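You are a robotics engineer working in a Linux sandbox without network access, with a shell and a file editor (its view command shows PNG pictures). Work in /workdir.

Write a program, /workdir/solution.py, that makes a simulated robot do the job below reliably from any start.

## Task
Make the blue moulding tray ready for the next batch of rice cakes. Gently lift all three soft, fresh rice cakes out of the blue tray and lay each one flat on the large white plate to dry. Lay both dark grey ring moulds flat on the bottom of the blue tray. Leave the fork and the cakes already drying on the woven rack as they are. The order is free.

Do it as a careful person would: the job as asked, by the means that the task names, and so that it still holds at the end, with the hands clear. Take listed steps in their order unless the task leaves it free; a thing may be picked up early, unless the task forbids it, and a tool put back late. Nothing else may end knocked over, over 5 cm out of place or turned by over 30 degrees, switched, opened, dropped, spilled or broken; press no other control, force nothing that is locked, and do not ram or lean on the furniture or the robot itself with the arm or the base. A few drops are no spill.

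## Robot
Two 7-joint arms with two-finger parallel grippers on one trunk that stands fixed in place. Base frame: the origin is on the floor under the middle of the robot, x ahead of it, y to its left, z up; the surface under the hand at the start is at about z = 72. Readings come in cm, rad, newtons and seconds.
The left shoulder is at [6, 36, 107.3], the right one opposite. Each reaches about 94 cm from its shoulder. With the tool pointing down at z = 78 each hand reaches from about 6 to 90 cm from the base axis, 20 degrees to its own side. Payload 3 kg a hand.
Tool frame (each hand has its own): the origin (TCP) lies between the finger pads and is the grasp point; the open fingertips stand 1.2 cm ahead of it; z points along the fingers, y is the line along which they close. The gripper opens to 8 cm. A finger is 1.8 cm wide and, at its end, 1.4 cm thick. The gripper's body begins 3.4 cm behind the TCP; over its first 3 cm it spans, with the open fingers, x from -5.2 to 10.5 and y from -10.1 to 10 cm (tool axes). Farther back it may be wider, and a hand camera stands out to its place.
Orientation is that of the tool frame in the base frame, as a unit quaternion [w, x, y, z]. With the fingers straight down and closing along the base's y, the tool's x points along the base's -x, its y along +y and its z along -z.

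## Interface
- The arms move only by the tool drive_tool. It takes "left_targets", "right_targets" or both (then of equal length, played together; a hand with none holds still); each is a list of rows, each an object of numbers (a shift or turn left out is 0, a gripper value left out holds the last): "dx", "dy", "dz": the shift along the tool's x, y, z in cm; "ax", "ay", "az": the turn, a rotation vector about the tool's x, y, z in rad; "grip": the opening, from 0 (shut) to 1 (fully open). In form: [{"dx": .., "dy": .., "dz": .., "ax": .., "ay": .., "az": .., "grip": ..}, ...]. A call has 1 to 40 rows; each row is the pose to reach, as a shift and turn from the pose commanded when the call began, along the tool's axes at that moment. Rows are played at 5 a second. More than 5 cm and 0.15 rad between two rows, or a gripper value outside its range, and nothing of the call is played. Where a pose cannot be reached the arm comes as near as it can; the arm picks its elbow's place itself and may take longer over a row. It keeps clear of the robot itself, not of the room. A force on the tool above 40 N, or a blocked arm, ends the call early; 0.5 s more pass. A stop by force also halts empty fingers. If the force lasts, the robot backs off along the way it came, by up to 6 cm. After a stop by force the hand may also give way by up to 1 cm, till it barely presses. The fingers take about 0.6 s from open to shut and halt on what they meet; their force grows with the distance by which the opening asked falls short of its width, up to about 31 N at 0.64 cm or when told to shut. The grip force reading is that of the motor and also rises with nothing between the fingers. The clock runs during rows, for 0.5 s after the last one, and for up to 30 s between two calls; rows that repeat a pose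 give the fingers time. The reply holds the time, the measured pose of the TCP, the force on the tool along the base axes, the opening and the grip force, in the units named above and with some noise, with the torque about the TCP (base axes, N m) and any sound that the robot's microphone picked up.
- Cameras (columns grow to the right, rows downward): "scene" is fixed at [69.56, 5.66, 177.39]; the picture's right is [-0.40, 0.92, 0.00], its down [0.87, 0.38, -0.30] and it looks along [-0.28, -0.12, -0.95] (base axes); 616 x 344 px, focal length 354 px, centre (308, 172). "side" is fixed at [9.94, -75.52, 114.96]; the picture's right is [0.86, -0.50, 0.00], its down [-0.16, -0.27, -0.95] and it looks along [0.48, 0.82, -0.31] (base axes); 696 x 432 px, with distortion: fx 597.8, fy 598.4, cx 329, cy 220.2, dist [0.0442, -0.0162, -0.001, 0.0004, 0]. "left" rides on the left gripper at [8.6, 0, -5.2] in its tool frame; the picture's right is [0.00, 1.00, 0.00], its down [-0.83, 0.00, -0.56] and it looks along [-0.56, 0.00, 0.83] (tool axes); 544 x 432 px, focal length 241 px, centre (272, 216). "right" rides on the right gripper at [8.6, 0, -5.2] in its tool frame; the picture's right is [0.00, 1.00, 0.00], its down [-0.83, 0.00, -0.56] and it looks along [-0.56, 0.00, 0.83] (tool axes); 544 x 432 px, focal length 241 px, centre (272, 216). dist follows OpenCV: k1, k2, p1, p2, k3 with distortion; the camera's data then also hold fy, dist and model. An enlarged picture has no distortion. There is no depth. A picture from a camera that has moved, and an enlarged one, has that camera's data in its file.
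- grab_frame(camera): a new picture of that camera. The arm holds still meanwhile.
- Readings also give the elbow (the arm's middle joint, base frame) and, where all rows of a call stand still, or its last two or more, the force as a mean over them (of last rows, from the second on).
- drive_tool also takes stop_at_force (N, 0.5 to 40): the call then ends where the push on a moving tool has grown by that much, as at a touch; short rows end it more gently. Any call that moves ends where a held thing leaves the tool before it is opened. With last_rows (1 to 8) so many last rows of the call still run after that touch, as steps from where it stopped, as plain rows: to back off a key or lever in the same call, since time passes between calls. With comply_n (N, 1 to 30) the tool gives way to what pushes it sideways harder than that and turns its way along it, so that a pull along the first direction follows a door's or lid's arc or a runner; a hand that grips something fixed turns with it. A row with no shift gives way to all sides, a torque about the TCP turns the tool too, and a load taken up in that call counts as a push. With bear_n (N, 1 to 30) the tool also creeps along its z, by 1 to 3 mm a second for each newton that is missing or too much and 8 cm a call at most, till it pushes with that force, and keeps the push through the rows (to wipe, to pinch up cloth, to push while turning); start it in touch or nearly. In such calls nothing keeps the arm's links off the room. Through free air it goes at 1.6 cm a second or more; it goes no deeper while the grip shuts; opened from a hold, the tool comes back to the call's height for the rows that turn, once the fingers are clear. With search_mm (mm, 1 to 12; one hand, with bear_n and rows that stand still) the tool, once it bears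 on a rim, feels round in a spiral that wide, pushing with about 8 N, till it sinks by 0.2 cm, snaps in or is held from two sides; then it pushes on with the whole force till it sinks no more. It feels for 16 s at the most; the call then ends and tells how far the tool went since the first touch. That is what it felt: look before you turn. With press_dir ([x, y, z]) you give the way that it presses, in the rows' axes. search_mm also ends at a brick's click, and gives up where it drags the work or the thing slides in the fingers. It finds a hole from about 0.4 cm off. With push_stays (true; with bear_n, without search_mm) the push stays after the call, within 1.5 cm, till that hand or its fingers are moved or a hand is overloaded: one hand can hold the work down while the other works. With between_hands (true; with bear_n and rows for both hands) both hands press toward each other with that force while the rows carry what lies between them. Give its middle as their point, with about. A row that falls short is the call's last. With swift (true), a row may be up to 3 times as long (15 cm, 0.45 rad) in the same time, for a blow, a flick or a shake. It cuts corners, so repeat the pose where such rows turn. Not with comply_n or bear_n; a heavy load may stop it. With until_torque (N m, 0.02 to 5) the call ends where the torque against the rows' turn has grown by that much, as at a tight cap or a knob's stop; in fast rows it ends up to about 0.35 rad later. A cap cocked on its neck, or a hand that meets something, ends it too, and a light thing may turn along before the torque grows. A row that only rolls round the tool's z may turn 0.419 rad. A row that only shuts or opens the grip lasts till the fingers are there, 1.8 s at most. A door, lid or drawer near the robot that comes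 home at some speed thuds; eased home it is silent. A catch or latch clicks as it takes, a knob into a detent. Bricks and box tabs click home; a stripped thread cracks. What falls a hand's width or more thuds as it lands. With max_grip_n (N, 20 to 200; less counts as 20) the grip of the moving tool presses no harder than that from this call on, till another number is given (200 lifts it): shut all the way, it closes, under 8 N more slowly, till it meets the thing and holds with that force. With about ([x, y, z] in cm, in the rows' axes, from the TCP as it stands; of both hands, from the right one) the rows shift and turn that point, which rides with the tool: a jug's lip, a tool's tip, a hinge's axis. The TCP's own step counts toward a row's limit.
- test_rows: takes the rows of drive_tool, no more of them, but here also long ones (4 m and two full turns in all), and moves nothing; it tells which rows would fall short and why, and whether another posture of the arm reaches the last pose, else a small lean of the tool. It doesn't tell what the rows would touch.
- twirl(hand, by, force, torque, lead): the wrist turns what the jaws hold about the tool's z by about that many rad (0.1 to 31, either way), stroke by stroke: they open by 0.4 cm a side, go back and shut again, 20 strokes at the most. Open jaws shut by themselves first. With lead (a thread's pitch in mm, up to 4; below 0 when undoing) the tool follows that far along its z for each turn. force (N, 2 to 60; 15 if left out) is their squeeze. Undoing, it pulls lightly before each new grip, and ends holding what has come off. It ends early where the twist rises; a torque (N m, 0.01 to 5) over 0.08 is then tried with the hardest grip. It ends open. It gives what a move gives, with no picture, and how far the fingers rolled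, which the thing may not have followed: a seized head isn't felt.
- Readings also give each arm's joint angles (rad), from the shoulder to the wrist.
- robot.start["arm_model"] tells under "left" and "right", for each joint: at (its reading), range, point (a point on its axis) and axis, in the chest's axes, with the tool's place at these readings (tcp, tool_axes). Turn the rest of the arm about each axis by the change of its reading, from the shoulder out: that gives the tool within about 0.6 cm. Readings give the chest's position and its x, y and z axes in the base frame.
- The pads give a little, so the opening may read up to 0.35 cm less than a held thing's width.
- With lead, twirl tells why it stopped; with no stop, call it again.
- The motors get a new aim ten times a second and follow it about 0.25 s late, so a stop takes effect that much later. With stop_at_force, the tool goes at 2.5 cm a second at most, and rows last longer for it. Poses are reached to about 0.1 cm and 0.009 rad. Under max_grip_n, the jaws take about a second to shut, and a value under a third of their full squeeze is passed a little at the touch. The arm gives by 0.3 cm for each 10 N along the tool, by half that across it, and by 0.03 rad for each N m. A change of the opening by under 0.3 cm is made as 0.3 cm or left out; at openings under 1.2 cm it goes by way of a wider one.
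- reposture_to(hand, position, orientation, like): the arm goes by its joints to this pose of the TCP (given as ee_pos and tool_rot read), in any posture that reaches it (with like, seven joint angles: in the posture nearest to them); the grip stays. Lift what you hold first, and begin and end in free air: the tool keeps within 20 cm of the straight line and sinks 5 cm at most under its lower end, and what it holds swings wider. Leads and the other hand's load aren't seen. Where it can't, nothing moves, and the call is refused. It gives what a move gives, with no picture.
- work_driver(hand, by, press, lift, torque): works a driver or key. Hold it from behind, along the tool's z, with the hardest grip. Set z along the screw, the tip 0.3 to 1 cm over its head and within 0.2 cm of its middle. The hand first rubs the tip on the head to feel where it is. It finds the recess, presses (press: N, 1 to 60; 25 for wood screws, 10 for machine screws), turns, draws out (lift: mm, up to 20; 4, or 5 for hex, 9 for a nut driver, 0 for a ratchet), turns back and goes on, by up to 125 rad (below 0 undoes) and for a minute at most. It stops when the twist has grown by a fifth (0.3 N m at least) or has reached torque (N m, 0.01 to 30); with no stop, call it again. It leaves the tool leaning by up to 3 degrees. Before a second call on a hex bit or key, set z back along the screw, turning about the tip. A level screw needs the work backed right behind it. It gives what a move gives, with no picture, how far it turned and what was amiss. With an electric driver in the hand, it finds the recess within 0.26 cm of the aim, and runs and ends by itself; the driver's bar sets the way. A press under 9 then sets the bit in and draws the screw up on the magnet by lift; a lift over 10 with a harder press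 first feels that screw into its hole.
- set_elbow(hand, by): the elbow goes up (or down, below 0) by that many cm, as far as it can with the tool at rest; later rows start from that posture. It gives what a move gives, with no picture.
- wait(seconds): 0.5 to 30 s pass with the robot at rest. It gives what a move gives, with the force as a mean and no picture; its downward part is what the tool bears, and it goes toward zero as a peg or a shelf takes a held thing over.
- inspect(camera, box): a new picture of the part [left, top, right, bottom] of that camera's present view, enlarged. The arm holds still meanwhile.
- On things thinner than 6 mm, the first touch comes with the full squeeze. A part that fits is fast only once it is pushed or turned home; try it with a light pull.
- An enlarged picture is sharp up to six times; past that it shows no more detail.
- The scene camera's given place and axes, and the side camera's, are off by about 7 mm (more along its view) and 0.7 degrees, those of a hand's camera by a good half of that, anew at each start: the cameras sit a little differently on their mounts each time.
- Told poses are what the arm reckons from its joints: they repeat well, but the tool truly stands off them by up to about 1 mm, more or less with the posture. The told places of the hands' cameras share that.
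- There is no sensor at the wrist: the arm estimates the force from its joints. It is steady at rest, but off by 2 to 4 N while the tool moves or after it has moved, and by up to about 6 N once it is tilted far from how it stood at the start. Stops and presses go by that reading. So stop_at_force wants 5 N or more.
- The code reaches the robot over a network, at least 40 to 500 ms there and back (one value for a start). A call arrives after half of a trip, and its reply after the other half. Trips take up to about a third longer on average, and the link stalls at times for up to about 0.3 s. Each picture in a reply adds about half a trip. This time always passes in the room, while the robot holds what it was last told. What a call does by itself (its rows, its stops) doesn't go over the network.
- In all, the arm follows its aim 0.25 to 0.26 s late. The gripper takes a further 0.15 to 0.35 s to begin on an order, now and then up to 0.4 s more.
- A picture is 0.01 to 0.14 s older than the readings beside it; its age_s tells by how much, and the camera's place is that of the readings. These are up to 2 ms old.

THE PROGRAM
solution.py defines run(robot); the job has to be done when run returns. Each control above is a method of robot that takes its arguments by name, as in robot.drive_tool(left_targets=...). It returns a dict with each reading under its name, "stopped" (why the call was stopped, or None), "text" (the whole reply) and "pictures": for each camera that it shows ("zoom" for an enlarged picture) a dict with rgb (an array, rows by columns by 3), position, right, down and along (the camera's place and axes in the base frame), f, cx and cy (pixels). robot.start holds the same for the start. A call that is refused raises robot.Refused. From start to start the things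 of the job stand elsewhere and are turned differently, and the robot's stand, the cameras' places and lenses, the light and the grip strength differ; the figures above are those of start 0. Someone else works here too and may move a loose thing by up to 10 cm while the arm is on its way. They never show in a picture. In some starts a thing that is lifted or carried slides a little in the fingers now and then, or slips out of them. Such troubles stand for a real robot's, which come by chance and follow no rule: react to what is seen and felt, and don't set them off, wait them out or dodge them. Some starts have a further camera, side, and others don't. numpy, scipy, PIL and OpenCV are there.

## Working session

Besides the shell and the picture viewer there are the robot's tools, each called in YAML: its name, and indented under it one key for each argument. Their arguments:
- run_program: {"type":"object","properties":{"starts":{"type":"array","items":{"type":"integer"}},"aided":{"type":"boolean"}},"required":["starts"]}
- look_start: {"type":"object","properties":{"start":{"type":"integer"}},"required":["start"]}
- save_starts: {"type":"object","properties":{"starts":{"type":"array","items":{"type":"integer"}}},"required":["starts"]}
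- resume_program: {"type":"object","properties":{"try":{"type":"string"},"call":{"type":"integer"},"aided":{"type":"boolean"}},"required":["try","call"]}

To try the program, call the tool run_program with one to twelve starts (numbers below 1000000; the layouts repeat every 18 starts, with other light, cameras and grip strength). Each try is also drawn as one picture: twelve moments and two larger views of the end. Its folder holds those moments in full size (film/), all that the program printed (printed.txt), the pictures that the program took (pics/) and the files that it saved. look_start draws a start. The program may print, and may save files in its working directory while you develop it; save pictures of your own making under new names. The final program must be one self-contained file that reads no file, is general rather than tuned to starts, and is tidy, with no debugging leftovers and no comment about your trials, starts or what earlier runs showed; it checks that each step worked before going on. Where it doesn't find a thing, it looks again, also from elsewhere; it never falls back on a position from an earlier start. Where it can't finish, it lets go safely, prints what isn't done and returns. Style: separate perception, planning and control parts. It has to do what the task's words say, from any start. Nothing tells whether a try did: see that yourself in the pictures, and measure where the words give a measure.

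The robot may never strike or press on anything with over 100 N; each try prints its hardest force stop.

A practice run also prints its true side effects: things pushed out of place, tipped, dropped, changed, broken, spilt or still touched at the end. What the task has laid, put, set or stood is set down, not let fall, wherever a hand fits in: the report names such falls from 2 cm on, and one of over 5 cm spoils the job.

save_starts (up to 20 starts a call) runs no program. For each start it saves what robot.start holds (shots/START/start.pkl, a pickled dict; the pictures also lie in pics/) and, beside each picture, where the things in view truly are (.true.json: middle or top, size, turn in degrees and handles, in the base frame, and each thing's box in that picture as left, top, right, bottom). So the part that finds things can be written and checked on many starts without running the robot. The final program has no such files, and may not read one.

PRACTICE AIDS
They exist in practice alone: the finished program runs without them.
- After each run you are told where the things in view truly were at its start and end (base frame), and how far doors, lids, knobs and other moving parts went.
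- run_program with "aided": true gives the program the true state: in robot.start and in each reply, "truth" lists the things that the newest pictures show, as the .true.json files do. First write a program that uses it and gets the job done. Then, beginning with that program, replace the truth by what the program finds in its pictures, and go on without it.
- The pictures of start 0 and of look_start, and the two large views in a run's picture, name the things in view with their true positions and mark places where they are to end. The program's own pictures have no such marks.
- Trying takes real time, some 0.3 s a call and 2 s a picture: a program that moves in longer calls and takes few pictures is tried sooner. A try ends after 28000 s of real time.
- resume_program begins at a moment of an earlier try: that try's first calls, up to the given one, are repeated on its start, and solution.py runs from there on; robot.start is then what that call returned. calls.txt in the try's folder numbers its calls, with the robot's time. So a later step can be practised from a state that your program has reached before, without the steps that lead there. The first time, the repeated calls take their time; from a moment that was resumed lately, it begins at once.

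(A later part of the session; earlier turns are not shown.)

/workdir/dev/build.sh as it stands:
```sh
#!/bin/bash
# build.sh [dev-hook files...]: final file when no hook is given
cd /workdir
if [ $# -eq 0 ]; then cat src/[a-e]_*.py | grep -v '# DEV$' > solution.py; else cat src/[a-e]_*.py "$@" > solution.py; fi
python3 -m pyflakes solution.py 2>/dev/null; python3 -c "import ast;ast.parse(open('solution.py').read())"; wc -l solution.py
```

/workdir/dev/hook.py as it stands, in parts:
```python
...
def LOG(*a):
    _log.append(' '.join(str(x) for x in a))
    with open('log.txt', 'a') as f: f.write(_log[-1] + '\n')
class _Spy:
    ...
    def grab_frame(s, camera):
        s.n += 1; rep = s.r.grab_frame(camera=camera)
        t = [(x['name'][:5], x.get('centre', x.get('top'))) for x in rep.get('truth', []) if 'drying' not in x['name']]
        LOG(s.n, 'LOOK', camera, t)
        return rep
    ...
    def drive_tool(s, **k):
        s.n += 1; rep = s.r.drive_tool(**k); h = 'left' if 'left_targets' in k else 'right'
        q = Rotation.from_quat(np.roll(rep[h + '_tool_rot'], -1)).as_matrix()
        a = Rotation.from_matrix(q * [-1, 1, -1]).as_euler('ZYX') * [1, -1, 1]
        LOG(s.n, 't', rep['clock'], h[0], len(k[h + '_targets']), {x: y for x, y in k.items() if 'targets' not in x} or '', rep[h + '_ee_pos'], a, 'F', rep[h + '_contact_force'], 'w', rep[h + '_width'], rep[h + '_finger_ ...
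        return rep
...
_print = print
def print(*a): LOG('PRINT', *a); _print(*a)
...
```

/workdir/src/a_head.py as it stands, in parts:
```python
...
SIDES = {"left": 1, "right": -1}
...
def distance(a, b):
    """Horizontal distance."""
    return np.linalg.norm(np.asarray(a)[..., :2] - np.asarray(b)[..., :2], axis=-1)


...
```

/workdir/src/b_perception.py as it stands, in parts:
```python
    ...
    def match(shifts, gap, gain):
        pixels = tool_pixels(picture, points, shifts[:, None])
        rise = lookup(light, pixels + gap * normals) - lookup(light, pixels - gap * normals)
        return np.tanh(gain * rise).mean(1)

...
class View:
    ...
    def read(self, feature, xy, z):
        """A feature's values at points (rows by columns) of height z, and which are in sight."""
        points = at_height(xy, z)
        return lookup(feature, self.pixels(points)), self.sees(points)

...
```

```bash
cd /workdir; cat > dev/exp_lift.py <<'EOF'

def run(robot):
    st = robot.start
    side = min(SIDES, key=lambda h: st[h + '_ee_pos'][2])
    def show(tag, rep):
        t = [x for x in rep.get('truth', []) if x['name'] == 'fresh rice cake']
        p = np.array(rep[side + '_ee_pos']); c = min(t, key=lambda t: distance(t['centre'], p)) if t else None
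        _print(tag, 't', rep['clock'], p, 'w', rep[side + '_width'], 'f', rep[side + '_finger_force'], 'F', rep[side + '_contact_force'], c and (np.array(c['centre']) - p, c['top_z']))
    show('start', st)
    q = Rotation.from_quat(np.roll(st[side + '_tool_rot'], -1)).as_matrix()
    _print('angles', Rotation.from_matrix(q * [-1, 1, -1]).as_euler('ZYX') * [1, -1, 1])
    show('look', robot.grab_frame(camera=side))
    up = q.T @ [0, 0, 1.0]
    for h in (0.4, 0.4, 0.4, 0.7):
        robot.drive_tool(**{side + '_targets': [dict(zip(('dx', 'dy', 'dz'), map(float, up * h * s))) for s in (0.25, 0.5, 0.75, 1)]})
        show('up', robot.grab_frame(camera=side))
EOF
dev/build.sh dev/hook.py dev/exp_lift.py
```

```text
1448 solution.py
```

resume_program:
  try: "049_start164"
  call: 41
  aided: true

```text
start 164: the program crashed; ended at 96 s after 1 calls; force stops 0; side effects: fresh cake is still touched; picture: runs/055_start164/film.png
truly, at the start (base frame, cm): fresh rice cake middle [34.6, -6.7, 73.1]; dinner plate middle [77.3, -8.7, 73.5], turned 166.0 degrees; fresh rice cake middle [28.6, -4.7, 73.0]; fresh rice cake middle [29.4, -15.1, 73.2]; ring mould middle [59.0, 13.2, 72.6], turned 149.0 degrees; blue tray top [34.2, -11.9, 72.5], turned 92.0 degrees; ring mould middle [71.8, 13.5, 72.6], turned -8.0 degrees; fork middle [38.1, -17.8, 73.1], turned 117.0 degrees; blue moulding tray middle [34.2, -11.9, 74.8], turned 92.0 degrees; drying rice cake middle [55.7, 23.1, 72.7], turned 67.0 degrees; drying rice cake middle [49.4, 24.3, 72.7], turned -82.0 degrees; steel bowl middle [38.3, -38.1, 66.6], turned -90.0 degrees; drying rice cake middle [55.6, 29.0, 72.7], turned -154.0 degrees; drying rice cake middle [62.0, 23.6, 72.7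], turned 154.0 degrees; drying rice cake middle [43.5, 25.5, 72.8], turned 43.0 degrees; drying rice cake middle [49.2, 30.1, 72.7], turned 144.0 degrees
truly, at the end (base frame, cm): fresh rice cake middle [34.6, -6.2, 73.1]; dinner plate middle [77.3, -8.7, 73.5], turned 166.0 degrees; fresh rice cake middle [28.6, -4.2, 73.0]; fresh rice cake middle [78.1, -5.8, 73.6]; ring mould middle [59.0, 13.2, 72.6], turned 149.0 degrees; blue tray top [34.2, -11.4, 72.5], turned 91.0 degrees; ring mould middle [71.8, 13.5, 72.6], turned -8.0 degrees; blue moulding tray middle [34.2, -11.4, 74.7], turned 91.0 degrees; fork middle [38.0, -17.5, 73.1], turned 116.0 degrees; drying rice cake middle [31.9, 23.7, 72.7], turned 157.0 degrees; drying rice cake middle [26.3, 23.0, 72.8], turned 130.0 degrees; drying rice cake middle [37.6, 24.7, 72.7], turned 112.0 degrees; drying rice cake middle [57.3, 47.5, 72.7], turned -69.0 degrees; drying rice cake middle [62.4, 41.7, 72.7], turned -29.0 degrees; drying rice cake middle [62.9, 47.7, 72.7], turned -148.0 degrees; steel bowl middle [38.3, -38.1, 66.6], turned -90.0 degrees
start t 95.0 [34.75 -6.37 73.68] w 3.83 f 0.9 F [0.3, 0.3, 0.7] (array([-0.15,  0.17, -0.58]), 74.2)
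angles [-0.9  0.   0. ]
Traceback (most recent call last):
  File "solution.py", line 1444, in run
    show('look', robot.grab_frame(camera=side))
    ~~~~^^^^^^^^^^^^^^^^^^^^^^^^^^^^^^^^^^^^^^^
  File "solution.py", line 1439, in show
    p = np.array(rep[side + '_ee_pos']); c = min(t, key=lambda t: distance(t['centre'], p)) if t else None
                 ~~~^^^^^^^^^^^^^^^^^^
KeyError: 'right_ee_pos'
```

resume_program:
  try: "049_start165"
  call: 40
  aided: true

```text
start 165: the program crashed; ended at 81 s after 1 calls; force stops 0; side effects: blue tray is still touched; fresh cake is still touched; picture: runs/056_start165/film.png
truly, at the start (base frame, cm): fresh rice cake middle [38.3, -8.2, 73.0]; dinner plate middle [74.3, -12.0, 73.4], turned 34.0 degrees; fresh rice cake middle [44.4, -10.2, 73.0]; fresh rice cake middle [43.7, 0.1, 73.0]; ring mould middle [66.1, 12.5, 72.6], turned 147.0 degrees; blue tray top [38.8, -3.0, 72.3], turned -89.0 degrees; ring mould middle [79.6, 13.2, 72.8], turned -127.0 degrees; drying rice cake middle [67.0, 23.6, 72.7], turned 154.0 degrees; drying rice cake middle [60.7, 23.1, 72.7], turned 67.0 degrees; drying rice cake middle [72.4, 23.7, 72.8], turned -113.0 degrees; drying rice cake middle [67.1, 29.2, 72.7], turned -110.0 degrees; drying rice cake middle [60.6, 29.0, 72.7], turned -154.0 degrees; drying rice cake middle [72.3, 28.9, 72.8], turned -97.0 degrees; drying rice cake middle [54.4, 24.3, 72.7], turned -82.0 degrees; drying rice cake middle [77.7, 23.7, 72.8], turned 64.0 degrees; drying rice cake middle [67.0, 34.6, 72.7], turned -11.0 degrees
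truly, at the end (base frame, cm): fresh rice cake middle [38.3, -8.2, 73.0]; dinner plate middle [74.3, -12.0, 73.4], turned 34.0 degrees; fresh rice cake middle [44.4, -10.2, 73.0]; fresh rice cake middle [78.0, -12.0, 73.5]; ring mould middle [66.1, 12.5, 72.6], turned 147.0 degrees; blue tray top [38.9, -2.9, 72.3], turned -89.0 degrees; ring mould middle [79.6, 13.2, 72.8], turned -127.0 degrees; blue moulding tray middle [38.9, -2.9, 74.6], turned -89.0 degrees; fork middle [35.1, 3.1, 72.9], turned -64.0 degrees; steel bowl middle [43.3, -38.1, 66.6], turned -90.0 degrees; drying rice cake middle [36.9, 23.7, 72.7], turned 157.0 degrees; drying rice cake middle [31.3, 23.0, 72.8], turned 130.0 degrees; drying rice cake middle [62.3, 47.5, 72.7], turned -69.0 degrees; plain tin lid middle [43.6, -38.8, 63.9], turned -89.0 degrees; drying rice cake middle [61.4, 41.4, 72.7], turned 97.0 degrees; drying rice cake middle [55.9, 47.8, 72.7], turned -121.0 degrees
start t 80.6 [38.23 -8.24 73.55] w 4.09 f 0.4 F [0.0, 1.1, 0.0] (array([ 0.07,  0.04, -0.55]), 74.1)
angles [-1.05 -0.   -0.  ]
Traceback (most recent call last):
  File "solution.py", line 1444, in run
    show('look', robot.grab_frame(camera=side))
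    ~~~~^^^^^^^^^^^^^^^^^^^^^^^^^^^^^^^^^^^^^^^
  File "solution.py", line 1439, in show
    p = np.array(rep[side + '_ee_pos']); c = min(t, key=lambda t: distance(t['centre'], p)) if t else None
                 ~~~^^^^^^^^^^^^^^^^^^
KeyError: 'right_ee_pos'
```

resume_program:
  try: "049_start167"
  call: 70
  aided: true

```text
start 167: the program crashed; ended at 148 s after 1 calls; force stops 0; side effects: blue tray is still touched; fresh cake is still touched; picture: runs/057_start167/film.png
truly, at the start (base frame, cm): fresh rice cake middle [40.1, -3.6, 73.1]; dinner plate middle [90.6, -12.2, 73.4], turned 121.0 degrees; fresh rice cake middle [33.9, -1.6, 73.0]; fresh rice cake middle [34.9, -12.1, 73.1]; ring mould middle [57.9, 12.0, 72.6], turned 75.0 degrees; blue tray top [39.7, -9.0, 72.4], turned 91.0 degrees; ring mould middle [75.4, 13.9, 72.6], turned -58.0 degrees; drying rice cake middle [54.4, 24.3, 72.7], turned -82.0 degrees; drying rice cake middle [54.2, 30.0, 72.7], turned 144.0 degrees; drying rice cake middle [48.5, 25.5, 72.8], turned 43.0 degrees; drying rice cake middle [49.0, 31.1, 72.7], turned -156.0 degrees; drying rice cake middle [60.6, 29.0, 72.7], turned -154.0 degrees; drying rice cake middle [60.7, 23.1, 72.7], turned 67.0 degrees; drying rice cake middle [54.1, 35.9, 72.7], turned -48.0 degrees; drying rice cake middle [42.6, 24.7, 72.7], turned 112.0 degrees; drying rice cake middle [43.6, 30.9, 72.7], turned -108.0 degrees
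truly, at the end (base frame, cm): fresh rice cake middle [91.9, -15.7, 73.4]; dinner plate middle [90.6, -12.2, 73.4], turned 121.0 degrees; fresh rice cake middle [34.0, -1.5, 73.0]; fresh rice cake middle [90.8, -8.3, 73.4]; ring mould middle [57.9, 12.0, 72.6], turned 75.0 degrees; blue tray top [39.7, -9.0, 72.4], turned 91.0 degrees; ring mould middle [75.4, 13.9, 72.6], turned -58.0 degrees; blue moulding tray middle [39.7, -9.0, 74.7], turned 91.0 degrees; fork middle [43.2, -15.1, 73.1], turned 115.0 degrees; drying rice cake middle [31.3, 23.0, 72.8], turned 130.0 degrees; drying rice cake middle [36.9, 23.7, 72.7], turned 157.0 degrees; drying rice cake middle [42.6, 24.7, 72.7], turned 112.0 degrees; drying rice cake middle [32.6, 28.5, 72.8], turned -177.0 degrees; drying rice cake middle [48.5, 25.5, 72.8], turned 43.0 degrees; drying rice cake middle [38.2, 29.4, 72.7], turned -80.0 degrees; drying rice cake middle [62.3, 47.5, 72.7], turned -69.0 degrees
start t 147.4 [34.02 -1.56 73.71] w 3.85 f 0.2 F [1.0, 0.7, -0.4] (array([-0.02,  0.06, -0.71]), 74.2)
angles [-0.61 -0.1  -0.  ]
Traceback (most recent call last):
  File "solution.py", line 1444, in run
    show('look', robot.grab_frame(camera=side))
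    ~~~~^^^^^^^^^^^^^^^^^^^^^^^^^^^^^^^^^^^^^^^
  File "solution.py", line 1439, in show
    p = np.array(rep[side + '_ee_pos']); c = min(t, key=lambda t: distance(t['centre'], p)) if t else None
                 ~~~^^^^^^^^^^^^^^^^^^
KeyError: 'right_ee_pos'
```

resume_program:
  try: "050_start174"
  call: 67
  aided: true

```text
start 174: the program crashed; ended at 131 s after 1 calls; force stops 0; side effects: blue tray is still touched; fresh cake is still touched; picture: runs/058_start174/film.png
truly, at the start (base frame, cm): fresh rice cake middle [34.9, 2.8, 73.0]; dinner plate middle [79.0, -13.3, 73.5], turned 101.0 degrees; fresh rice cake middle [28.9, 4.9, 73.0]; fresh rice cake middle [29.4, -5.4, 73.0]; ring mould middle [55.6, 8.1, 72.6], turned 37.0 degrees; blue tray top [34.3, -2.4, 72.3], turned 90.0 degrees; ring mould middle [72.8, 13.0, 72.6], turned 165.0 degrees; drying rice cake middle [62.0, 34.6, 72.7], turned -11.0 degrees; drying rice cake middle [62.1, 29.2, 72.7], turned -110.0 degrees; drying rice cake middle [55.6, 29.0, 72.7], turned -154.0 degrees; drying rice cake middle [55.3, 35.2, 72.7], turned -164.0 degrees; drying rice cake middle [67.3, 34.2, 72.8], turned 6.0 degrees; drying rice cake middle [67.3, 28.9, 72.8], turned -97.0 degrees; drying rice cake middle [62.0, 23.6, 72.7], turned 154.0 degrees; drying rice cake middle [55.7, 23.1, 72.7], turned 67.0 degrees; drying rice cake middle [56.4, 41.4, 72.7], turned 97.0 degrees
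truly, at the end (base frame, cm): fresh rice cake middle [81.7, -15.6, 73.4]; dinner plate middle [79.0, -13.3, 73.5], turned 101.0 degrees; fresh rice cake middle [28.9, 4.9, 73.0]; fresh rice cake middle [80.1, -9.6, 73.5]; ring mould middle [55.6, 8.1, 72.6], turned 37.0 degrees; blue tray top [34.3, -2.4, 72.3], turned 90.0 degrees; ring mould middle [72.8, 13.0, 72.6], turned 165.0 degrees; blue moulding tray middle [34.3, -2.4, 74.6], turned 90.0 degrees; fork middle [38.0, -8.5, 72.9], turned 115.0 degrees; drying rice cake middle [26.3, 23.0, 72.8], turned 130.0 degrees; drying rice cake middle [31.9, 23.7, 72.7], turned 157.0 degrees; drying rice cake middle [37.6, 24.7, 72.7], turned 112.0 degrees; drying rice cake middle [27.6, 28.5, 72.8], turned -177.0 degrees; drying rice cake middle [33.2, 29.4, 72.7], turned -80.0 degrees; drying rice cake middle [43.5, 25.5, 72.8], turned 43.0 degrees; drying rice cake middle [38.6, 30.9, 72.7], turned -108.0 degrees
start t 130.5 [28.88  4.9  73.61] w 3.82 f 0.2 F [-1.0, 1.2, 1.3] (array([ 0.02,  0.  , -0.61]), 74.1)
angles [-0.6 -0.1 -0. ]
Traceback (most recent call last):
  File "solution.py", line 1444, in run
    show('look', robot.grab_frame(camera=side))
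    ~~~~^^^^^^^^^^^^^^^^^^^^^^^^^^^^^^^^^^^^^^^
  File "solution.py", line 1439, in show
    p = np.array(rep[side + '_ee_pos']); c = min(t, key=lambda t: distance(t['centre'], p)) if t else None
                 ~~~^^^^^^^^^^^^^^^^^^
KeyError: 'right_ee_pos'
```

```bash
cd /workdir; python3 - <<'EOF'
s=open('dev/exp_lift.py').read()
s=s.replace("    show('look', robot.grab_frame(camera=side))\n","")
s=s.replace("        robot.drive_tool(**{side","        rep = robot.drive_tool(**{side").replace("show('up', robot.grab_frame(camera=side))","show('up', {**rep, 'truth': robot.grab_frame(camera=side)['truth']})")
open('dev/exp_lift.py','w').write(s)
EOF
dev/build.sh dev/hook.py dev/exp_lift.py
```

```text
1447 solution.py
```

resume_program:
  try: "049_start164"
  call: 41
  aided: true

```text
start 164: the program ran to its end; ended at 105 s after 8 calls; force stops 0; side effects: fresh cake is still touched; picture: runs/059_start164/film.png
truly, at the start (base frame, cm): fresh rice cake middle [34.6, -6.7, 73.1]; dinner plate middle [77.3, -8.7, 73.5], turned 166.0 degrees; fresh rice cake middle [28.6, -4.7, 73.0]; fresh rice cake middle [29.4, -15.1, 73.2]; ring mould middle [59.0, 13.2, 72.6], turned 149.0 degrees; blue tray top [34.2, -11.9, 72.5], turned 92.0 degrees; ring mould middle [71.8, 13.5, 72.6], turned -8.0 degrees; fork middle [38.1, -17.8, 73.1], turned 117.0 degrees; blue moulding tray middle [34.2, -11.9, 74.8], turned 92.0 degrees; drying rice cake middle [55.7, 23.1, 72.7], turned 67.0 degrees; drying rice cake middle [49.4, 24.3, 72.7], turned -82.0 degrees; steel bowl middle [38.3, -38.1, 66.6], turned -90.0 degrees; drying rice cake middle [55.6, 29.0, 72.7], turned -154.0 degrees; drying rice cake middle [62.0, 23.6, 72.7],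 turned 154.0 degrees; drying rice cake middle [43.5, 25.5, 72.8], turned 43.0 degrees; drying rice cake middle [49.2, 30.1, 72.7], turned 144.0 degrees
truly, at the end (base frame, cm): fresh rice cake middle [34.6, -6.3, 74.5]; dinner plate middle [77.3, -8.7, 73.5], turned 166.0 degrees; fresh rice cake middle [28.6, -4.2, 73.0]; fresh rice cake middle [78.1, -5.8, 73.6]; ring mould middle [59.0, 13.2, 72.6], turned 149.0 degrees; blue tray top [34.2, -11.4, 72.5], turned 91.0 degrees; ring mould middle [71.8, 13.5, 72.6], turned -8.0 degrees; blue moulding tray middle [34.2, -11.4, 74.7], turned 91.0 degrees; fork middle [38.0, -17.5, 73.1], turned 116.0 degrees; drying rice cake middle [31.9, 23.7, 72.7], turned 157.0 degrees; drying rice cake middle [26.3, 23.0, 72.8], turned 130.0 degrees; drying rice cake middle [37.6, 24.7, 72.7], turned 112.0 degrees; drying rice cake middle [57.3, 47.5, 72.7], turned -69.0 degrees; drying rice cake middle [62.4, 41.7, 72.7], turned -29.0 degrees; drying rice cake middle [62.9, 47.7, 72.7], turned -148.0 degrees; drying rice cake middle [56.4, 41.4, 72.7], turned 97.0 degrees
start t 95.0 [34.75 -6.37 73.68] w 3.83 f 0.9 F [0.3, 0.3, 0.7] (array([-0.15,  0.17, -0.58]), 74.2)
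angles [-0.9  0.   0. ]
up t 97.3 [34.74 -6.37 74.1 ] w 4.14 f 0.0 F [0.6, 0.6, 0.6] (array([-0.14,  0.17, -1.  ]), 74.2)
up t 99.6 [34.74 -6.39 74.44] w 4.03 f 0.3 F [0.4, 0.3, -1.2] (array([-0.14,  0.19, -1.04]), 74.4)
up t 101.8 [34.71 -6.39 74.86] w 4.03 f 0.3 F [0.0, 1.4, -0.2] (array([-0.11,  0.09, -1.06]), 74.8)
up t 104.0 [34.74 -6.4  75.54] w 4.03 f 0.1 F [0.3, 0.0, -0.7] (array([-0.14,  0.1 , -1.04]), 75.5)
```

resume_program:
  try: "049_start167"
  call: 70
  aided: true

```text
start 167: the program ran to its end; ended at 154 s after 8 calls; force stops 0; side effects: none; picture: runs/060_start167/film.png
truly, at the start (base frame, cm): fresh rice cake middle [40.1, -3.6, 73.1]; dinner plate middle [90.6, -12.2, 73.4], turned 121.0 degrees; fresh rice cake middle [33.9, -1.6, 73.0]; fresh rice cake middle [34.9, -12.1, 73.1]; ring mould middle [57.9, 12.0, 72.6], turned 75.0 degrees; blue tray top [39.7, -9.0, 72.4], turned 91.0 degrees; ring mould middle [75.4, 13.9, 72.6], turned -58.0 degrees; drying rice cake middle [54.4, 24.3, 72.7], turned -82.0 degrees; drying rice cake middle [54.2, 30.0, 72.7], turned 144.0 degrees; drying rice cake middle [48.5, 25.5, 72.8], turned 43.0 degrees; drying rice cake middle [49.0, 31.1, 72.7], turned -156.0 degrees; drying rice cake middle [60.6, 29.0, 72.7], turned -154.0 degrees; drying rice cake middle [60.7, 23.1, 72.7], turned 67.0 degrees; drying rice cake middle [54.1, 35.9, 72.7], turned -48.0 degrees; drying rice cake middle [42.6, 24.7, 72.7], turned 112.0 degrees; drying rice cake middle [43.6, 30.9, 72.7], turned -108.0 degrees
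truly, at the end (base frame, cm): fresh rice cake middle [91.9, -15.7, 73.4]; dinner plate middle [90.6, -12.2, 73.4], turned 121.0 degrees; fresh rice cake middle [34.0, -1.6, 73.0]; fresh rice cake middle [90.8, -8.3, 73.4]; ring mould middle [57.9, 12.0, 72.6], turned 75.0 degrees; blue tray top [39.7, -9.0, 72.4], turned 91.0 degrees; ring mould middle [75.4, 13.9, 72.6], turned -58.0 degrees; blue moulding tray middle [39.7, -9.0, 74.7], turned 91.0 degrees; fork middle [43.2, -15.1, 73.1], turned 115.0 degrees; drying rice cake middle [31.3, 23.0, 72.8], turned 130.0 degrees; drying rice cake middle [36.9, 23.7, 72.7], turned 157.0 degrees; drying rice cake middle [42.6, 24.7, 72.7], turned 112.0 degrees; drying rice cake middle [32.6, 28.5, 72.8], turned -177.0 degrees; drying rice cake middle [48.5, 25.5, 72.8], turned 43.0 degrees; drying rice cake middle [38.2, 29.4, 72.7], turned -80.0 degrees; drying rice cake middle [62.3, 47.5, 72.7], turned -69.0 degrees
start t 147.4 [34.02 -1.56 73.71] w 3.85 f 0.2 F [1.0, 0.7, -0.4] (array([-0.02,  0.06, -0.71]), 74.2)
angles [-0.61 -0.1  -0.  ]
up t 149.5 [34.01 -1.56 74.1 ] w 4.03 f 0.1 F [0.5, 0.6, -0.2] (array([-0.01, -0.04, -1.1 ]), 74.2)
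up t 151.1 [34.01 -1.54 74.52] w 4.03 f 0.1 F [0.7, 0.2, -0.9] (array([-0.01, -0.06, -1.52]), 74.2)
up t 152.6 [34.05 -1.55 74.89] w 4.03 f 0.1 F [1.0, -0.5, -0.4] (array([-0.05, -0.05, -1.89]), 74.2)
up t 154.2 [34.02 -1.59 75.66] w 4.03 f 0.0 F [-0.4, -0.1, -1.1] (array([-0.02, -0.01, -2.66]), 74.2)
```

resume_program:
  try: "050_start174"
  call: 67
  aided: true

```text
start 174: the program ran to its end; ended at 138 s after 8 calls; force stops 0; side effects: fresh cake is still touched; picture: runs/061_start174/film.png
truly, at the start (base frame, cm): fresh rice cake middle [34.9, 2.8, 73.0]; dinner plate middle [79.0, -13.3, 73.5], turned 101.0 degrees; fresh rice cake middle [28.9, 4.9, 73.0]; fresh rice cake middle [29.4, -5.4, 73.0]; ring mould middle [55.6, 8.1, 72.6], turned 37.0 degrees; blue tray top [34.3, -2.4, 72.3], turned 90.0 degrees; ring mould middle [72.8, 13.0, 72.6], turned 165.0 degrees; drying rice cake middle [62.0, 34.6, 72.7], turned -11.0 degrees; drying rice cake middle [62.1, 29.2, 72.7], turned -110.0 degrees; drying rice cake middle [55.6, 29.0, 72.7], turned -154.0 degrees; drying rice cake middle [55.3, 35.2, 72.7], turned -164.0 degrees; drying rice cake middle [67.3, 34.2, 72.8], turned 6.0 degrees; drying rice cake middle [67.3, 28.9, 72.8], turned -97.0 degrees; drying rice cake middle [62.0, 23.6, 72.7], turned 154.0 degrees; drying rice cake middle [55.7, 23.1, 72.7], turned 67.0 degrees; drying rice cake middle [56.4, 41.4, 72.7], turned 97.0 degrees
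truly, at the end (base frame, cm): fresh rice cake middle [81.7, -15.6, 73.4]; dinner plate middle [79.0, -13.3, 73.5], turned 101.0 degrees; fresh rice cake middle [28.9, 4.9, 74.4]; fresh rice cake middle [80.1, -9.6, 73.5]; ring mould middle [55.6, 8.1, 72.6], turned 37.0 degrees; blue tray top [34.3, -2.4, 72.3], turned 90.0 degrees; ring mould middle [72.8, 13.0, 72.6], turned 165.0 degrees; blue moulding tray middle [34.3, -2.4, 74.6], turned 90.0 degrees; fork middle [38.0, -8.5, 72.9], turned 115.0 degrees; drying rice cake middle [26.3, 23.0, 72.8], turned 130.0 degrees; drying rice cake middle [31.9, 23.7, 72.7], turned 157.0 degrees; drying rice cake middle [37.6, 24.7, 72.7], turned 112.0 degrees; drying rice cake middle [27.6, 28.5, 72.8], turned -177.0 degrees; drying rice cake middle [33.2, 29.4, 72.7], turned -80.0 degrees; drying rice cake middle [43.5, 25.5, 72.8], turned 43.0 degrees; drying rice cake middle [38.6, 30.9, 72.7], turned -108.0 degrees
start t 130.5 [28.88  4.9  73.61] w 3.82 f 0.2 F [-1.0, 1.2, 1.3] (array([ 0.02,  0.  , -0.61]), 74.1)
angles [-0.6 -0.1 -0. ]
up t 132.5 [28.92  4.89 74.07] w 4.02 f 0.4 F [-1.4, 1.8, 0.4] (array([-0.02,  0.01, -0.97]), 74.2)
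up t 134.2 [28.9   4.9  74.46] w 4.02 f 0.3 F [-1.5, 1.2, 0.6] (array([ 0.  ,  0.  , -1.06]), 74.5)
up t 135.9 [28.92  4.9  74.81] w 4.02 f 0.3 F [-0.9, 0.5, 0.4] (array([-0.12,  0.  , -1.11]), 74.8)
up t 137.6 [28.93  4.92 75.5 ] w 4.02 f 0.1 F [-1.2, 0.4, 0.3] (array([-0.03, -0.02, -1.1 ]), 75.5)
```

```bash
cd /workdir; cat > /tmp/t.py <<'EOF'
import glob,re,numpy as np,collections
rows=[]
for f in sorted(glob.glob('/workdir/runs/0[2-4]*_start*/log.txt')):
    L=[(int(m[1]),float(m[2]),m[3],int(m[4]),float(m[5])) for l in open(f) if (m:=re.match(r'(\d+) t ([\d.]+) ([lr]) (\d+) .* w ([\d.]+) ',l))]
    for i in range(1,len(L)-6):
        if L[i-1][4]>6.2 and L[i-1][4]<6.6 and L[i][3]==1 and 4.0<L[i][4]<4.8 and L[i+1][3]==1 and L[i+1][4]<4.3:
            rows.append((f.split('/')[3],L[i][2],[x[4] for x in L[i:i+7]],round(L[i][1]-L[i-1][1],1),round(L[i+1][1]-L[i][1],1)))
print(len(rows))
A=np.array([r[2] for r in rows])
print('first',np.percentile(A[:,0],[0,5,10,25,50,75,90,100]))
print('second',np.percentile(A[:,1],[0,5,10,25,50,75,90,100]))
odd=[r for r in rows if abs(r[2][0]-4.5)>0.05 or abs(r[2][1]-3.91)>0.03 or max(r[2][2:5])-r[2][1]>0.05]
print(len(odd))
for r in odd[:60]: print(*r)
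EOF
python3 /tmp/t.py; python3 - <<'EOF'
s=open('/workdir/dev/exp_lift.py').read()
s=s.replace("map(float, up * h * s)))","map(float, up * h * s)), grip=(st[side + '_width'] - 0.03) / 8)")
open('/workdir/dev/exp_lift.py','w').write(s)
EOF
dev/build.sh dev/hook.py dev/exp_lift.py
```

```text
124
first [4.26  4.4   4.473 4.5   4.51  4.51  4.51  4.79 ]
second [3.69   3.8415 3.89   3.91   3.92   4.03   4.044  4.23  ]
64
020_start61 r [4.49, 4.03, 4.03, 4.03, 4.03, 4.03, 4.03] 1.4 1.2
020_start62 r [4.53, 3.98, 3.95, 3.95, 3.95, 6.85, 3.95] 1.6 1.5
020_start64 r [4.5, 4.03, 4.03, 4.03, 4.03, 6.85, 4.03] 1.5 1.9
020_start64 r [4.5, 4.03, 4.03, 4.03, 5.33, 5.33, 5.33] 1.6 1.9
020_start64 r [4.4, 3.91, 3.91, 3.91, 3.91, 3.91, 3.91] 1.4 1.1
020_start64 r [4.4, 3.69, 4.0, 4.0, 5.3, 5.3, 5.3] 1.4 1.4
020_start64 r [4.5, 4.03, 4.03, 4.03, 4.03, 6.85, 4.03] 1.4 1.8
020_start64 r [4.5, 4.03, 4.03, 4.03, 4.03, 4.03, 4.03] 1.2 1.8
020_start64 r [4.5, 4.03, 4.03, 4.03, 4.03, 4.03, 4.03] 1.3 1.9
022_start65 r [4.5, 4.01, 4.01, 4.01, 4.01, 4.01, 4.03] 1.3 1.0
022_start65 r [4.51, 4.01, 4.01, 4.01, 4.01, 4.01, 4.01] 1.2 1.3
022_start65 r [4.5, 4.01, 4.01, 4.01, 4.0, 4.0, 4.0] 1.6 1.2
022_start68 r [4.51, 3.83, 4.03, 4.03, 4.03, 4.03, 4.03] 1.4 1.3
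022_start68 r [4.51, 3.83, 4.03, 4.03, 4.03, 4.03, 4.03] 1.4 2.2
022_start68 r [4.51, 3.83, 4.03, 4.03, 4.03, 4.03, 4.03] 1.5 2.2
022_start70 r [4.51, 3.91, 4.05, 4.05, 4.05, 4.05, 4.05] 1.8 2.1
022_start70 r [4.51, 3.86, 4.05, 4.05, 4.05, 4.05, 4.05] 2.3 2.0
022_start70 r [4.51, 3.75, 4.07, 4.07, 4.07, 4.07, 4.07] 1.4 1.9
022_start77 r [4.51, 4.06, 4.06, 4.06, 4.06, 4.06, 4.06] 1.0 1.6
022_start77 r [4.5, 3.84, 4.02, 4.02, 4.02, 4.02, 4.02] 1.2 1.7
025_start91 r [4.79, 4.23, 3.95, 3.67, 3.29, 2.9, 6.4] 1.5 8.7
026_start81 r [4.5, 4.02, 4.03, 4.02, 4.02, 4.02, 4.02] 1.2 1.5
026_start81 r [4.5, 4.03, 4.04, 4.04, 4.04, 4.04, 4.04] 1.2 1.8
026_start81 r [4.5, 4.02, 4.02, 4.02, 4.02, 4.02, 4.02] 1.2 2.0
026_start91 r [4.51, 3.85, 4.03, 4.03, 4.03, 4.03, 4.03] 1.3 1.8
026_start94 r [4.51, 4.0, 4.0, 4.0, 4.0, 4.0, 4.0] 1.2 1.2
026_start94 r [4.51, 4.0, 4.0, 4.0, 4.0, 4.0, 4.0] 1.2 1.1
026_start94 r [4.51, 4.0, 4.0, 4.0, 4.0, 4.0, 4.0] 1.2 1.0
031_start78 r [4.35, 3.88, 3.84, 3.84, 5.24, 5.24, 5.24] 1.2 1.5
031_start80 r [4.52, 4.06, 4.06, 4.06, 4.06, 4.06, 7.99] 1.4 1.6
031_start80 r [4.36, 3.86, 3.86, 3.86, 3.86, 3.86, 7.99] 1.3 1.9
031_start81 r [4.5, 4.02, 4.02, 4.02, 4.02, 4.02, 8.0] 1.2 1.5
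031_start81 r [4.4, 3.9, 3.9, 3.9, 5.3, 5.3, 5.3] 1.4 1.2
031_start82 r [4.29, 3.9, 3.9, 3.9, 5.3, 5.3, 5.3] 1.1 1.3
032_start103 r [4.5, 4.05, 4.05, 4.05, 4.05, 4.05, 4.05] 1.2 1.4
032_start103 r [4.51, 4.07, 4.07, 4.07, 4.07, 4.07, 4.07] 1.1 1.7
032_start103 r [4.47, 3.88, 3.88, 3.88, 3.88, 3.88, 3.88] 1.2 1.6
032_start98 r [4.51, 4.06, 4.06, 4.06, 4.06, 4.06, 4.06] 1.5 1.9
032_start98 r [4.26, 4.09, 4.09, 4.06, 5.24, 5.24, 5.24] 1.3 5.8
032_start98 r [4.45, 4.09, 4.09, 4.09, 4.09, 4.09, 4.09] 1.4 1.9
032_start98 r [4.34, 3.92, 3.92, 3.92, 3.92, 3.92, 3.92] 2.2 5.7
032_start99 r [4.51, 4.03, 4.03, 4.03, 4.03, 4.03, 4.03] 1.3 1.7
032_start99 r [4.51, 4.03, 4.03, 4.03, 4.03, 4.03, 4.03] 1.0 1.7
032_start99 r [4.51, 4.03, 4.03, 4.03, 4.03, 4.03, 4.03] 1.2 1.7
033_start100 r [4.5, 4.01, 4.01, 4.01, 4.01, 4.01, 4.01] 1.3 1.3
033_start101 l [4.5, 4.01, 4.01, 4.01, 4.01, 4.01, 4.01] 1.4 1.3
033_start102 r [4.51, 4.03, 4.03, 3.99, 3.99, 3.99, 3.99] 1.2 1.3
033_start98 r [4.51, 4.06, 4.06, 4.06, 4.06, 4.06, 6.86] 1.4 1.8
033_start98 r [4.51, 4.03, 4.03, 4.03, 5.32, 5.32, 5.32] 1.5 1.8
033_start98 r [4.4, 3.92, 3.92, 3.92, 3.92, 3.92, 3.92] 1.4 2.0
033_start98 r [4.51, 4.06, 4.06, 4.06, 4.06, 4.06, 4.06] 2.0 1.7
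033_start98 r [4.45, 4.09, 4.09, 4.09, 4.09, 4.09, 4.09] 1.7 1.9
033_start99 r [4.51, 4.03, 4.03, 4.03, 4.03, 4.03, 4.03] 1.3 1.7
033_start99 r [4.51, 4.03, 4.03, 4.03, 4.03, 4.03, 4.03] 1.2 1.7
033_start99 r [4.51, 4.06, 4.06, 4.06, 4.06, 4.06, 6.86] 1.8 1.5
033_start99 r [4.51, 3.99, 3.99, 3.99, 3.99, 3.99, 3.99] 1.1 1.0
036_start118 r [4.51, 4.03, 4.03, 4.03, 4.03, 4.03, 4.03] 1.2 1.7
036_start118 r [4.48, 3.81, 4.0, 4.0, 4.0, 4.0, 4.0] 1.2 1.0
042_start137 l [4.51, 4.03, 4.0, 4.0, 4.0, 4.0, 4.0] 1.2 1.2
045_start137 l [4.51, 4.0, 4.0, 4.0, 4.0, 4.0, 4.0] 1.2 1.2
1447 solution.py
```

resume_program:
  try: "049_start167"
  call: 70
  aided: true

```text
start 167: the program ran to its end; ended at 154 s after 8 calls; force stops 0; side effects: fresh cake is still touched; picture: runs/062_start167/film.png
truly, at the start (base frame, cm): fresh rice cake middle [40.1, -3.6, 73.1]; dinner plate middle [90.6, -12.2, 73.4], turned 121.0 degrees; fresh rice cake middle [33.9, -1.6, 73.0]; fresh rice cake middle [34.9, -12.1, 73.1]; ring mould middle [57.9, 12.0, 72.6], turned 75.0 degrees; blue tray top [39.7, -9.0, 72.4], turned 91.0 degrees; ring mould middle [75.4, 13.9, 72.6], turned -58.0 degrees; drying rice cake middle [54.4, 24.3, 72.7], turned -82.0 degrees; drying rice cake middle [54.2, 30.0, 72.7], turned 144.0 degrees; drying rice cake middle [48.5, 25.5, 72.8], turned 43.0 degrees; drying rice cake middle [49.0, 31.1, 72.7], turned -156.0 degrees; drying rice cake middle [60.6, 29.0, 72.7], turned -154.0 degrees; drying rice cake middle [60.7, 23.1, 72.7], turned 67.0 degrees; drying rice cake middle [54.1, 35.9, 72.7], turned -48.0 degrees; drying rice cake middle [42.6, 24.7, 72.7], turned 112.0 degrees; drying rice cake middle [43.6, 30.9, 72.7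], turned -108.0 degrees
truly, at the end (base frame, cm): fresh rice cake middle [91.9, -15.7, 73.4]; dinner plate middle [90.6, -12.2, 73.4], turned 121.0 degrees; fresh rice cake middle [34.0, -1.6, 74.7]; fresh rice cake middle [90.8, -8.3, 73.4]; ring mould middle [57.9, 12.0, 72.6], turned 75.0 degrees; blue tray top [39.7, -9.0, 72.4], turned 91.0 degrees; ring mould middle [75.4, 13.9, 72.6], turned -58.0 degrees; blue moulding tray middle [39.7, -9.0, 74.7], turned 91.0 degrees; fork middle [43.2, -15.1, 73.1], turned 115.0 degrees; drying rice cake middle [31.3, 23.0, 72.8], turned 130.0 degrees; drying rice cake middle [36.9, 23.7, 72.7], turned 157.0 degrees; drying rice cake middle [42.6, 24.7, 72.7], turned 112.0 degrees; drying rice cake middle [32.6, 28.5, 72.8], turned -177.0 degrees; drying rice cake middle [48.5, 25.5, 72.8], turned 43.0 degrees; drying rice cake middle [38.2, 29.4, 72.7], turned -80.0 degrees; drying rice cake middle [62.3, 47.5, 72.7], turned -69.0 degrees
start t 147.4 [34.02 -1.56 73.71] w 3.85 f 0.2 F [1.0, 0.7, -0.4] (array([-0.02,  0.06, -0.71]), 74.2)
angles [-0.61 -0.1  -0.  ]
up t 148.8 [34.   -1.55 74.11] w 3.85 f 0.0 F [0.4, 0.6, -0.6] (array([ 0.  ,  0.05, -0.81]), 74.5)
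up t 150.4 [34.   -1.55 74.49] w 3.85 f 0.3 F [0.9, 0.5, -1.6] (array([ 0.  ,  0.05, -0.89]), 74.8)
up t 152.0 [34.05 -1.55 74.93] w 3.85 f 0.5 F [1.6, -0.6, 0.5] (array([-0.05,  0.05, -0.93]), 75.2)
up t 153.5 [33.98 -1.61 75.6 ] w 3.85 f 0.8 F [0.4, 0.0, -0.8] (array([-0.08,  0.01, -0.9 ]), 75.8)
```

```bash
cd /workdir; cat > dev/exp_close.py <<'EOF'

def run(robot):
    def d(w, **m):
        r = robot.drive_tool(right_targets=[dict(grip=w / 8, **m)]); return r
    W = lambda r: r['right_width']
    sign = 1
    for name in ('two', 'one', 'one_nowait', 'two_nowait'):
        out = []
        for k in range(6):
            r = d(6.4); t0 = r['clock']; ws = []
            if name.startswith('two'):
                r = d(4.5); ws.append(W(r)); t0 = r['clock']
            sign = -sign
            r = d(4.0, dx=0.1 * sign) if 'nowait' in name else d(4.0)
            ws += [W(r), 't%.1f' % (r['clock'] - t0)]
            ws += [W(robot.wait(seconds=0.5)) for _ in range(2)]
            out.append(' '.join(map(str, ws)))
        LOG(name, ' | '.join(out))
EOF
dev/build.sh dev/hook.py dev/exp_close.py
```

```text
1450 solution.py
```

run_program:
  starts: [164,165,167,98]
  aided: true

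```text
start 164: the program ran to its end; ended at 153 s after 108 calls; force stops 0; side effects: none; picture: runs/063_start164/film.png
truly, at the start (base frame, cm): fresh rice cake middle [34.6, -6.7, 73.1]; dinner plate middle [77.3, -8.7, 73.5], turned 166.0 degrees; fresh rice cake middle [28.6, -4.7, 73.0]; fresh rice cake middle [29.4, -15.1, 73.2]; ring mould middle [59.0, 13.2, 72.6], turned 149.0 degrees; blue tray top [34.2, -11.9, 72.5], turned 92.0 degrees; ring mould middle [71.8, 13.5, 72.6], turned -8.0 degrees; fork middle [38.1, -17.8, 73.1], turned 117.0 degrees; blue moulding tray middle [34.2, -11.9, 74.8], turned 92.0 degrees; drying rice cake middle [55.7, 23.1, 72.7], turned 67.0 degrees; drying rice cake middle [49.4, 24.3, 72.7], turned -82.0 degrees; steel bowl middle [38.3, -38.1, 66.6], turned -90.0 degrees; drying rice cake middle [55.6, 29.0, 72.7], turned -154.0 degrees; drying rice cake middle [62.0, 23.6, 72.7], turned 154.0 degrees; drying rice cake middle [43.5, 25.5, 72.8], turned 43.0 degrees; drying rice cake middle [49.2, 30.1, 72.7], turned 144.0 degrees
truly, at the end (base frame, cm): fresh rice cake middle [34.6, -6.7, 73.1]; dinner plate middle [77.3, -8.7, 73.5], turned 166.0 degrees; fresh rice cake middle [28.6, -4.7, 73.0]; fresh rice cake middle [29.4, -15.1, 73.2]; ring mould middle [59.0, 13.2, 72.6], turned 149.0 degrees; blue tray top [34.2, -11.9, 72.5], turned 92.0 degrees; ring mould middle [71.8, 13.5, 72.6], turned -8.0 degrees; fork middle [38.1, -17.8, 73.1], turned 117.0 degrees; blue moulding tray middle [34.2, -11.9, 74.8], turned 92.0 degrees; drying rice cake middle [55.7, 23.1, 72.7], turned 67.0 degrees; drying rice cake middle [49.4, 24.3, 72.7], turned -82.0 degrees; steel bowl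 middle [38.3, -38.1, 66.6], turned -90.0 degrees; drying rice cake middle [55.6, 29.0, 72.7], turned -154.0 degrees; drying rice cake middle [62.0, 23.6, 72.7], turned 154.0 degrees; drying rice cake middle [43.5, 25.5, 72.8], turned 43.0 degrees; drying rice cake middle [49.2, 30.1, 72.7], turned 144.0 degrees

start 165: the program ran to its end; ended at 138 s after 108 calls; force stops 0; side effects: none; picture: runs/063_start165/film.png
truly, at the start (base frame, cm): fresh rice cake middle [38.3, -8.2, 73.0]; dinner plate middle [74.3, -12.0, 73.4], turned 34.0 degrees; fresh rice cake middle [44.4, -10.2, 73.0]; fresh rice cake middle [43.7, 0.1, 73.0]; ring mould middle [66.1, 12.5, 72.6], turned 147.0 degrees; blue tray top [38.8, -3.0, 72.3], turned -89.0 degrees; ring mould middle [79.6, 13.2, 72.8], turned -127.0 degrees; drying rice cake middle [67.0, 23.6, 72.7], turned 154.0 degrees; drying rice cake middle [60.7, 23.1, 72.7], turned 67.0 degrees; drying rice cake middle [72.4, 23.7, 72.8], turned -113.0 degrees; drying rice cake middle [67.1, 29.2, 72.7], turned -110.0 degrees; drying rice cake middle [60.6, 29.0, 72.7], turned -154.0 degrees; drying rice cake middle [72.3, 28.9, 72.8], turned -97.0 degrees; drying rice cake middle [54.4, 24.3, 72.7], turned -82.0 degrees; drying rice cake middle [77.7, 23.7, 72.8], turned 64.0 degrees; drying rice cake middle [67.0, 34.6, 72.7], turned -11.0 degrees
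truly, at the end (base frame, cm): fresh rice cake middle [38.3, -8.2, 73.0]; dinner plate middle [74.3, -12.0, 73.4], turned 34.0 degrees; fresh rice cake middle [44.4, -10.2, 73.0]; fresh rice cake middle [43.7, 0.1, 73.0]; ring mould middle [66.1, 12.5, 72.6], turned 147.0 degrees; blue tray top [38.8, -3.0, 72.3], turned -89.0 degrees; ring mould middle [79.6, 13.2, 72.8], turned -127.0 degrees; drying rice cake middle [67.0, 23.6, 72.7], turned 154.0 degrees; drying rice cake middle [60.7, 23.1, 72.7], turned 67.0 degrees; drying rice cake middle [72.4, 23.7, 72.8], turned -113.0 degrees; drying rice cake middle [67.1, 29.2, 72.7], turned -110.0 degrees; drying rice cake middle [60.6, 29.0, 72.7], turned -154.0 degrees; drying rice cake middle [72.3, 28.9, 72.8], turned -97.0 degrees; drying rice cake middle [54.4, 24.3, 72.7], turned -82.0 degrees; drying rice cake middle [77.7, 23.7, 72.8], turned 64.0 degrees; drying rice cake middle [67.0, 34.6, 72.7], turned -11.0 degrees

start 167: the program ran to its end; ended at 127 s after 108 calls; force stops 0; side effects: none; picture: runs/063_start167/film.png
truly, at the start (base frame, cm): fresh rice cake middle [40.1, -3.6, 73.1]; dinner plate middle [90.6, -12.2, 73.4], turned 121.0 degrees; fresh rice cake middle [33.9, -1.6, 73.0]; fresh rice cake middle [34.9, -12.1, 73.1]; ring mould middle [57.9, 12.0, 72.6], turned 75.0 degrees; blue tray top [39.7, -9.0, 72.4], turned 91.0 degrees; ring mould middle [75.4, 13.9, 72.6], turned -58.0 degrees; drying rice cake middle [54.4, 24.3, 72.7], turned -82.0 degrees; drying rice cake middle [54.2, 30.0, 72.7], turned 144.0 degrees; drying rice cake middle [48.5, 25.5, 72.8], turned 43.0 degrees; drying rice cake middle [49.0, 31.1, 72.7], turned -156.0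 degrees; drying rice cake middle [60.6, 29.0, 72.7], turned -154.0 degrees; drying rice cake middle [60.7, 23.1, 72.7], turned 67.0 degrees; drying rice cake middle [54.1, 35.9, 72.7], turned -48.0 degrees; drying rice cake middle [42.6, 24.7, 72.7], turned 112.0 degrees; drying rice cake middle [43.6, 30.9, 72.7], turned -108.0 degrees
truly, at the end (base frame, cm): fresh rice cake middle [40.1, -3.6, 73.1]; dinner plate middle [90.6, -12.2, 73.4], turned 121.0 degrees; fresh rice cake middle [33.9, -1.6, 73.0]; fresh rice cake middle [34.9, -12.1, 73.1]; ring mould middle [57.9, 12.0, 72.6], turned 75.0 degrees; blue tray top [39.7, -9.0, 72.4], turned 91.0 degrees; ring mould middle [75.4, 13.9, 72.6], turned -58.0 degrees; drying rice cake middle [54.4, 24.3, 72.7], turned -82.0 degrees; drying rice cake middle [54.2, 30.0, 72.7], turned 144.0 degrees; drying rice cake middle [48.5, 25.5, 72.8], turned 43.0 degrees; drying rice cake middle [49.0, 31.1, 72.7], turned -156.0 degrees; drying rice cake middle [60.6, 29.0, 72.7], turned -154.0 degrees; drying rice cake middle [60.7, 23.1, 72.7], turned 67.0 degrees; drying rice cake middle [54.1, 35.9, 72.7], turned -48.0 degrees; drying rice cake middle [42.6, 24.7, 72.7], turned 112.0 degrees; drying rice cake middle [43.6, 30.9, 72.7], turned -108.0 degrees

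start 98: the program ran to its end; ended at 145 s after 108 calls; force stops 0; side effects: none; picture: runs/063_start98/film.png
truly, at the start (base frame, cm): fresh rice cake middle [34.1, -11.3, 73.1]; dinner plate middle [77.5, -8.2, 73.5], turned -16.0 degrees; fresh rice cake middle [33.4, -18.3, 73.2]; fresh rice cake middle [42.6, -15.6, 73.2]; ring mould middle [74.9, 15.2, 72.8], turned -102.0 degrees; blue tray top [39.2, -11.2, 72.4], turned -175.0 degrees; ring mould middle [64.8, 14.4, 72.6], turned 118.0 degrees; drying rice cake middle [62.0, 23.6, 72.7], turned 154.0 degrees; drying rice cake middle [67.4, 23.7, 72.8], turned -113.0 degrees; drying rice cake middle [55.7, 23.1, 72.7], turned 67.0 degrees; drying rice cake middle [72.7, 23.7, 72.8], turned 64.0 degrees; drying rice cake middle [62.1, 29.2, 72.7], turned -110.0 degrees; drying rice cake middle [67.3, 28.9, 72.8], turned -97.0 degrees; drying rice cake middle [55.6, 29.0, 72.7], turned -154.0 degrees; drying rice cake middle [72.5, 29.1, 72.7], turned 10.0 degrees; drying rice cake middle [49.4, 24.3, 72.7], turned -82.0 degrees
truly, at the end (base frame, cm): fresh rice cake middle [34.1, -11.3, 73.1]; dinner plate middle [77.5, -8.2, 73.5], turned -16.0 degrees; fresh rice cake middle [33.4, -18.3, 73.2]; fresh rice cake middle [42.6, -15.6, 73.2]; ring mould middle [74.9, 15.2, 72.8], turned -102.0 degrees; blue tray top [39.2, -11.2, 72.4], turned -175.0 degrees; ring mould middle [64.8, 14.4, 72.6], turned 118.0 degrees; drying rice cake middle [62.0, 23.6, 72.7], turned 154.0 degrees; drying rice cake middle [67.4, 23.7, 72.8], turned -113.0 degrees; drying rice cake middle [55.7, 23.1, 72.7], turned 67.0 degrees; drying rice cake middle [72.7, 23.7, 72.8], turned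 64.0 degrees; drying rice cake middle [62.1, 29.2, 72.7], turned -110.0 degrees; drying rice cake middle [67.3, 28.9, 72.8], turned -97.0 degrees; drying rice cake middle [55.6, 29.0, 72.7], turned -154.0 degrees; drying rice cake middle [72.5, 29.1, 72.7], turned 10.0 degrees; drying rice cake middle [49.4, 24.3, 72.7], turned -82.0 degrees
```

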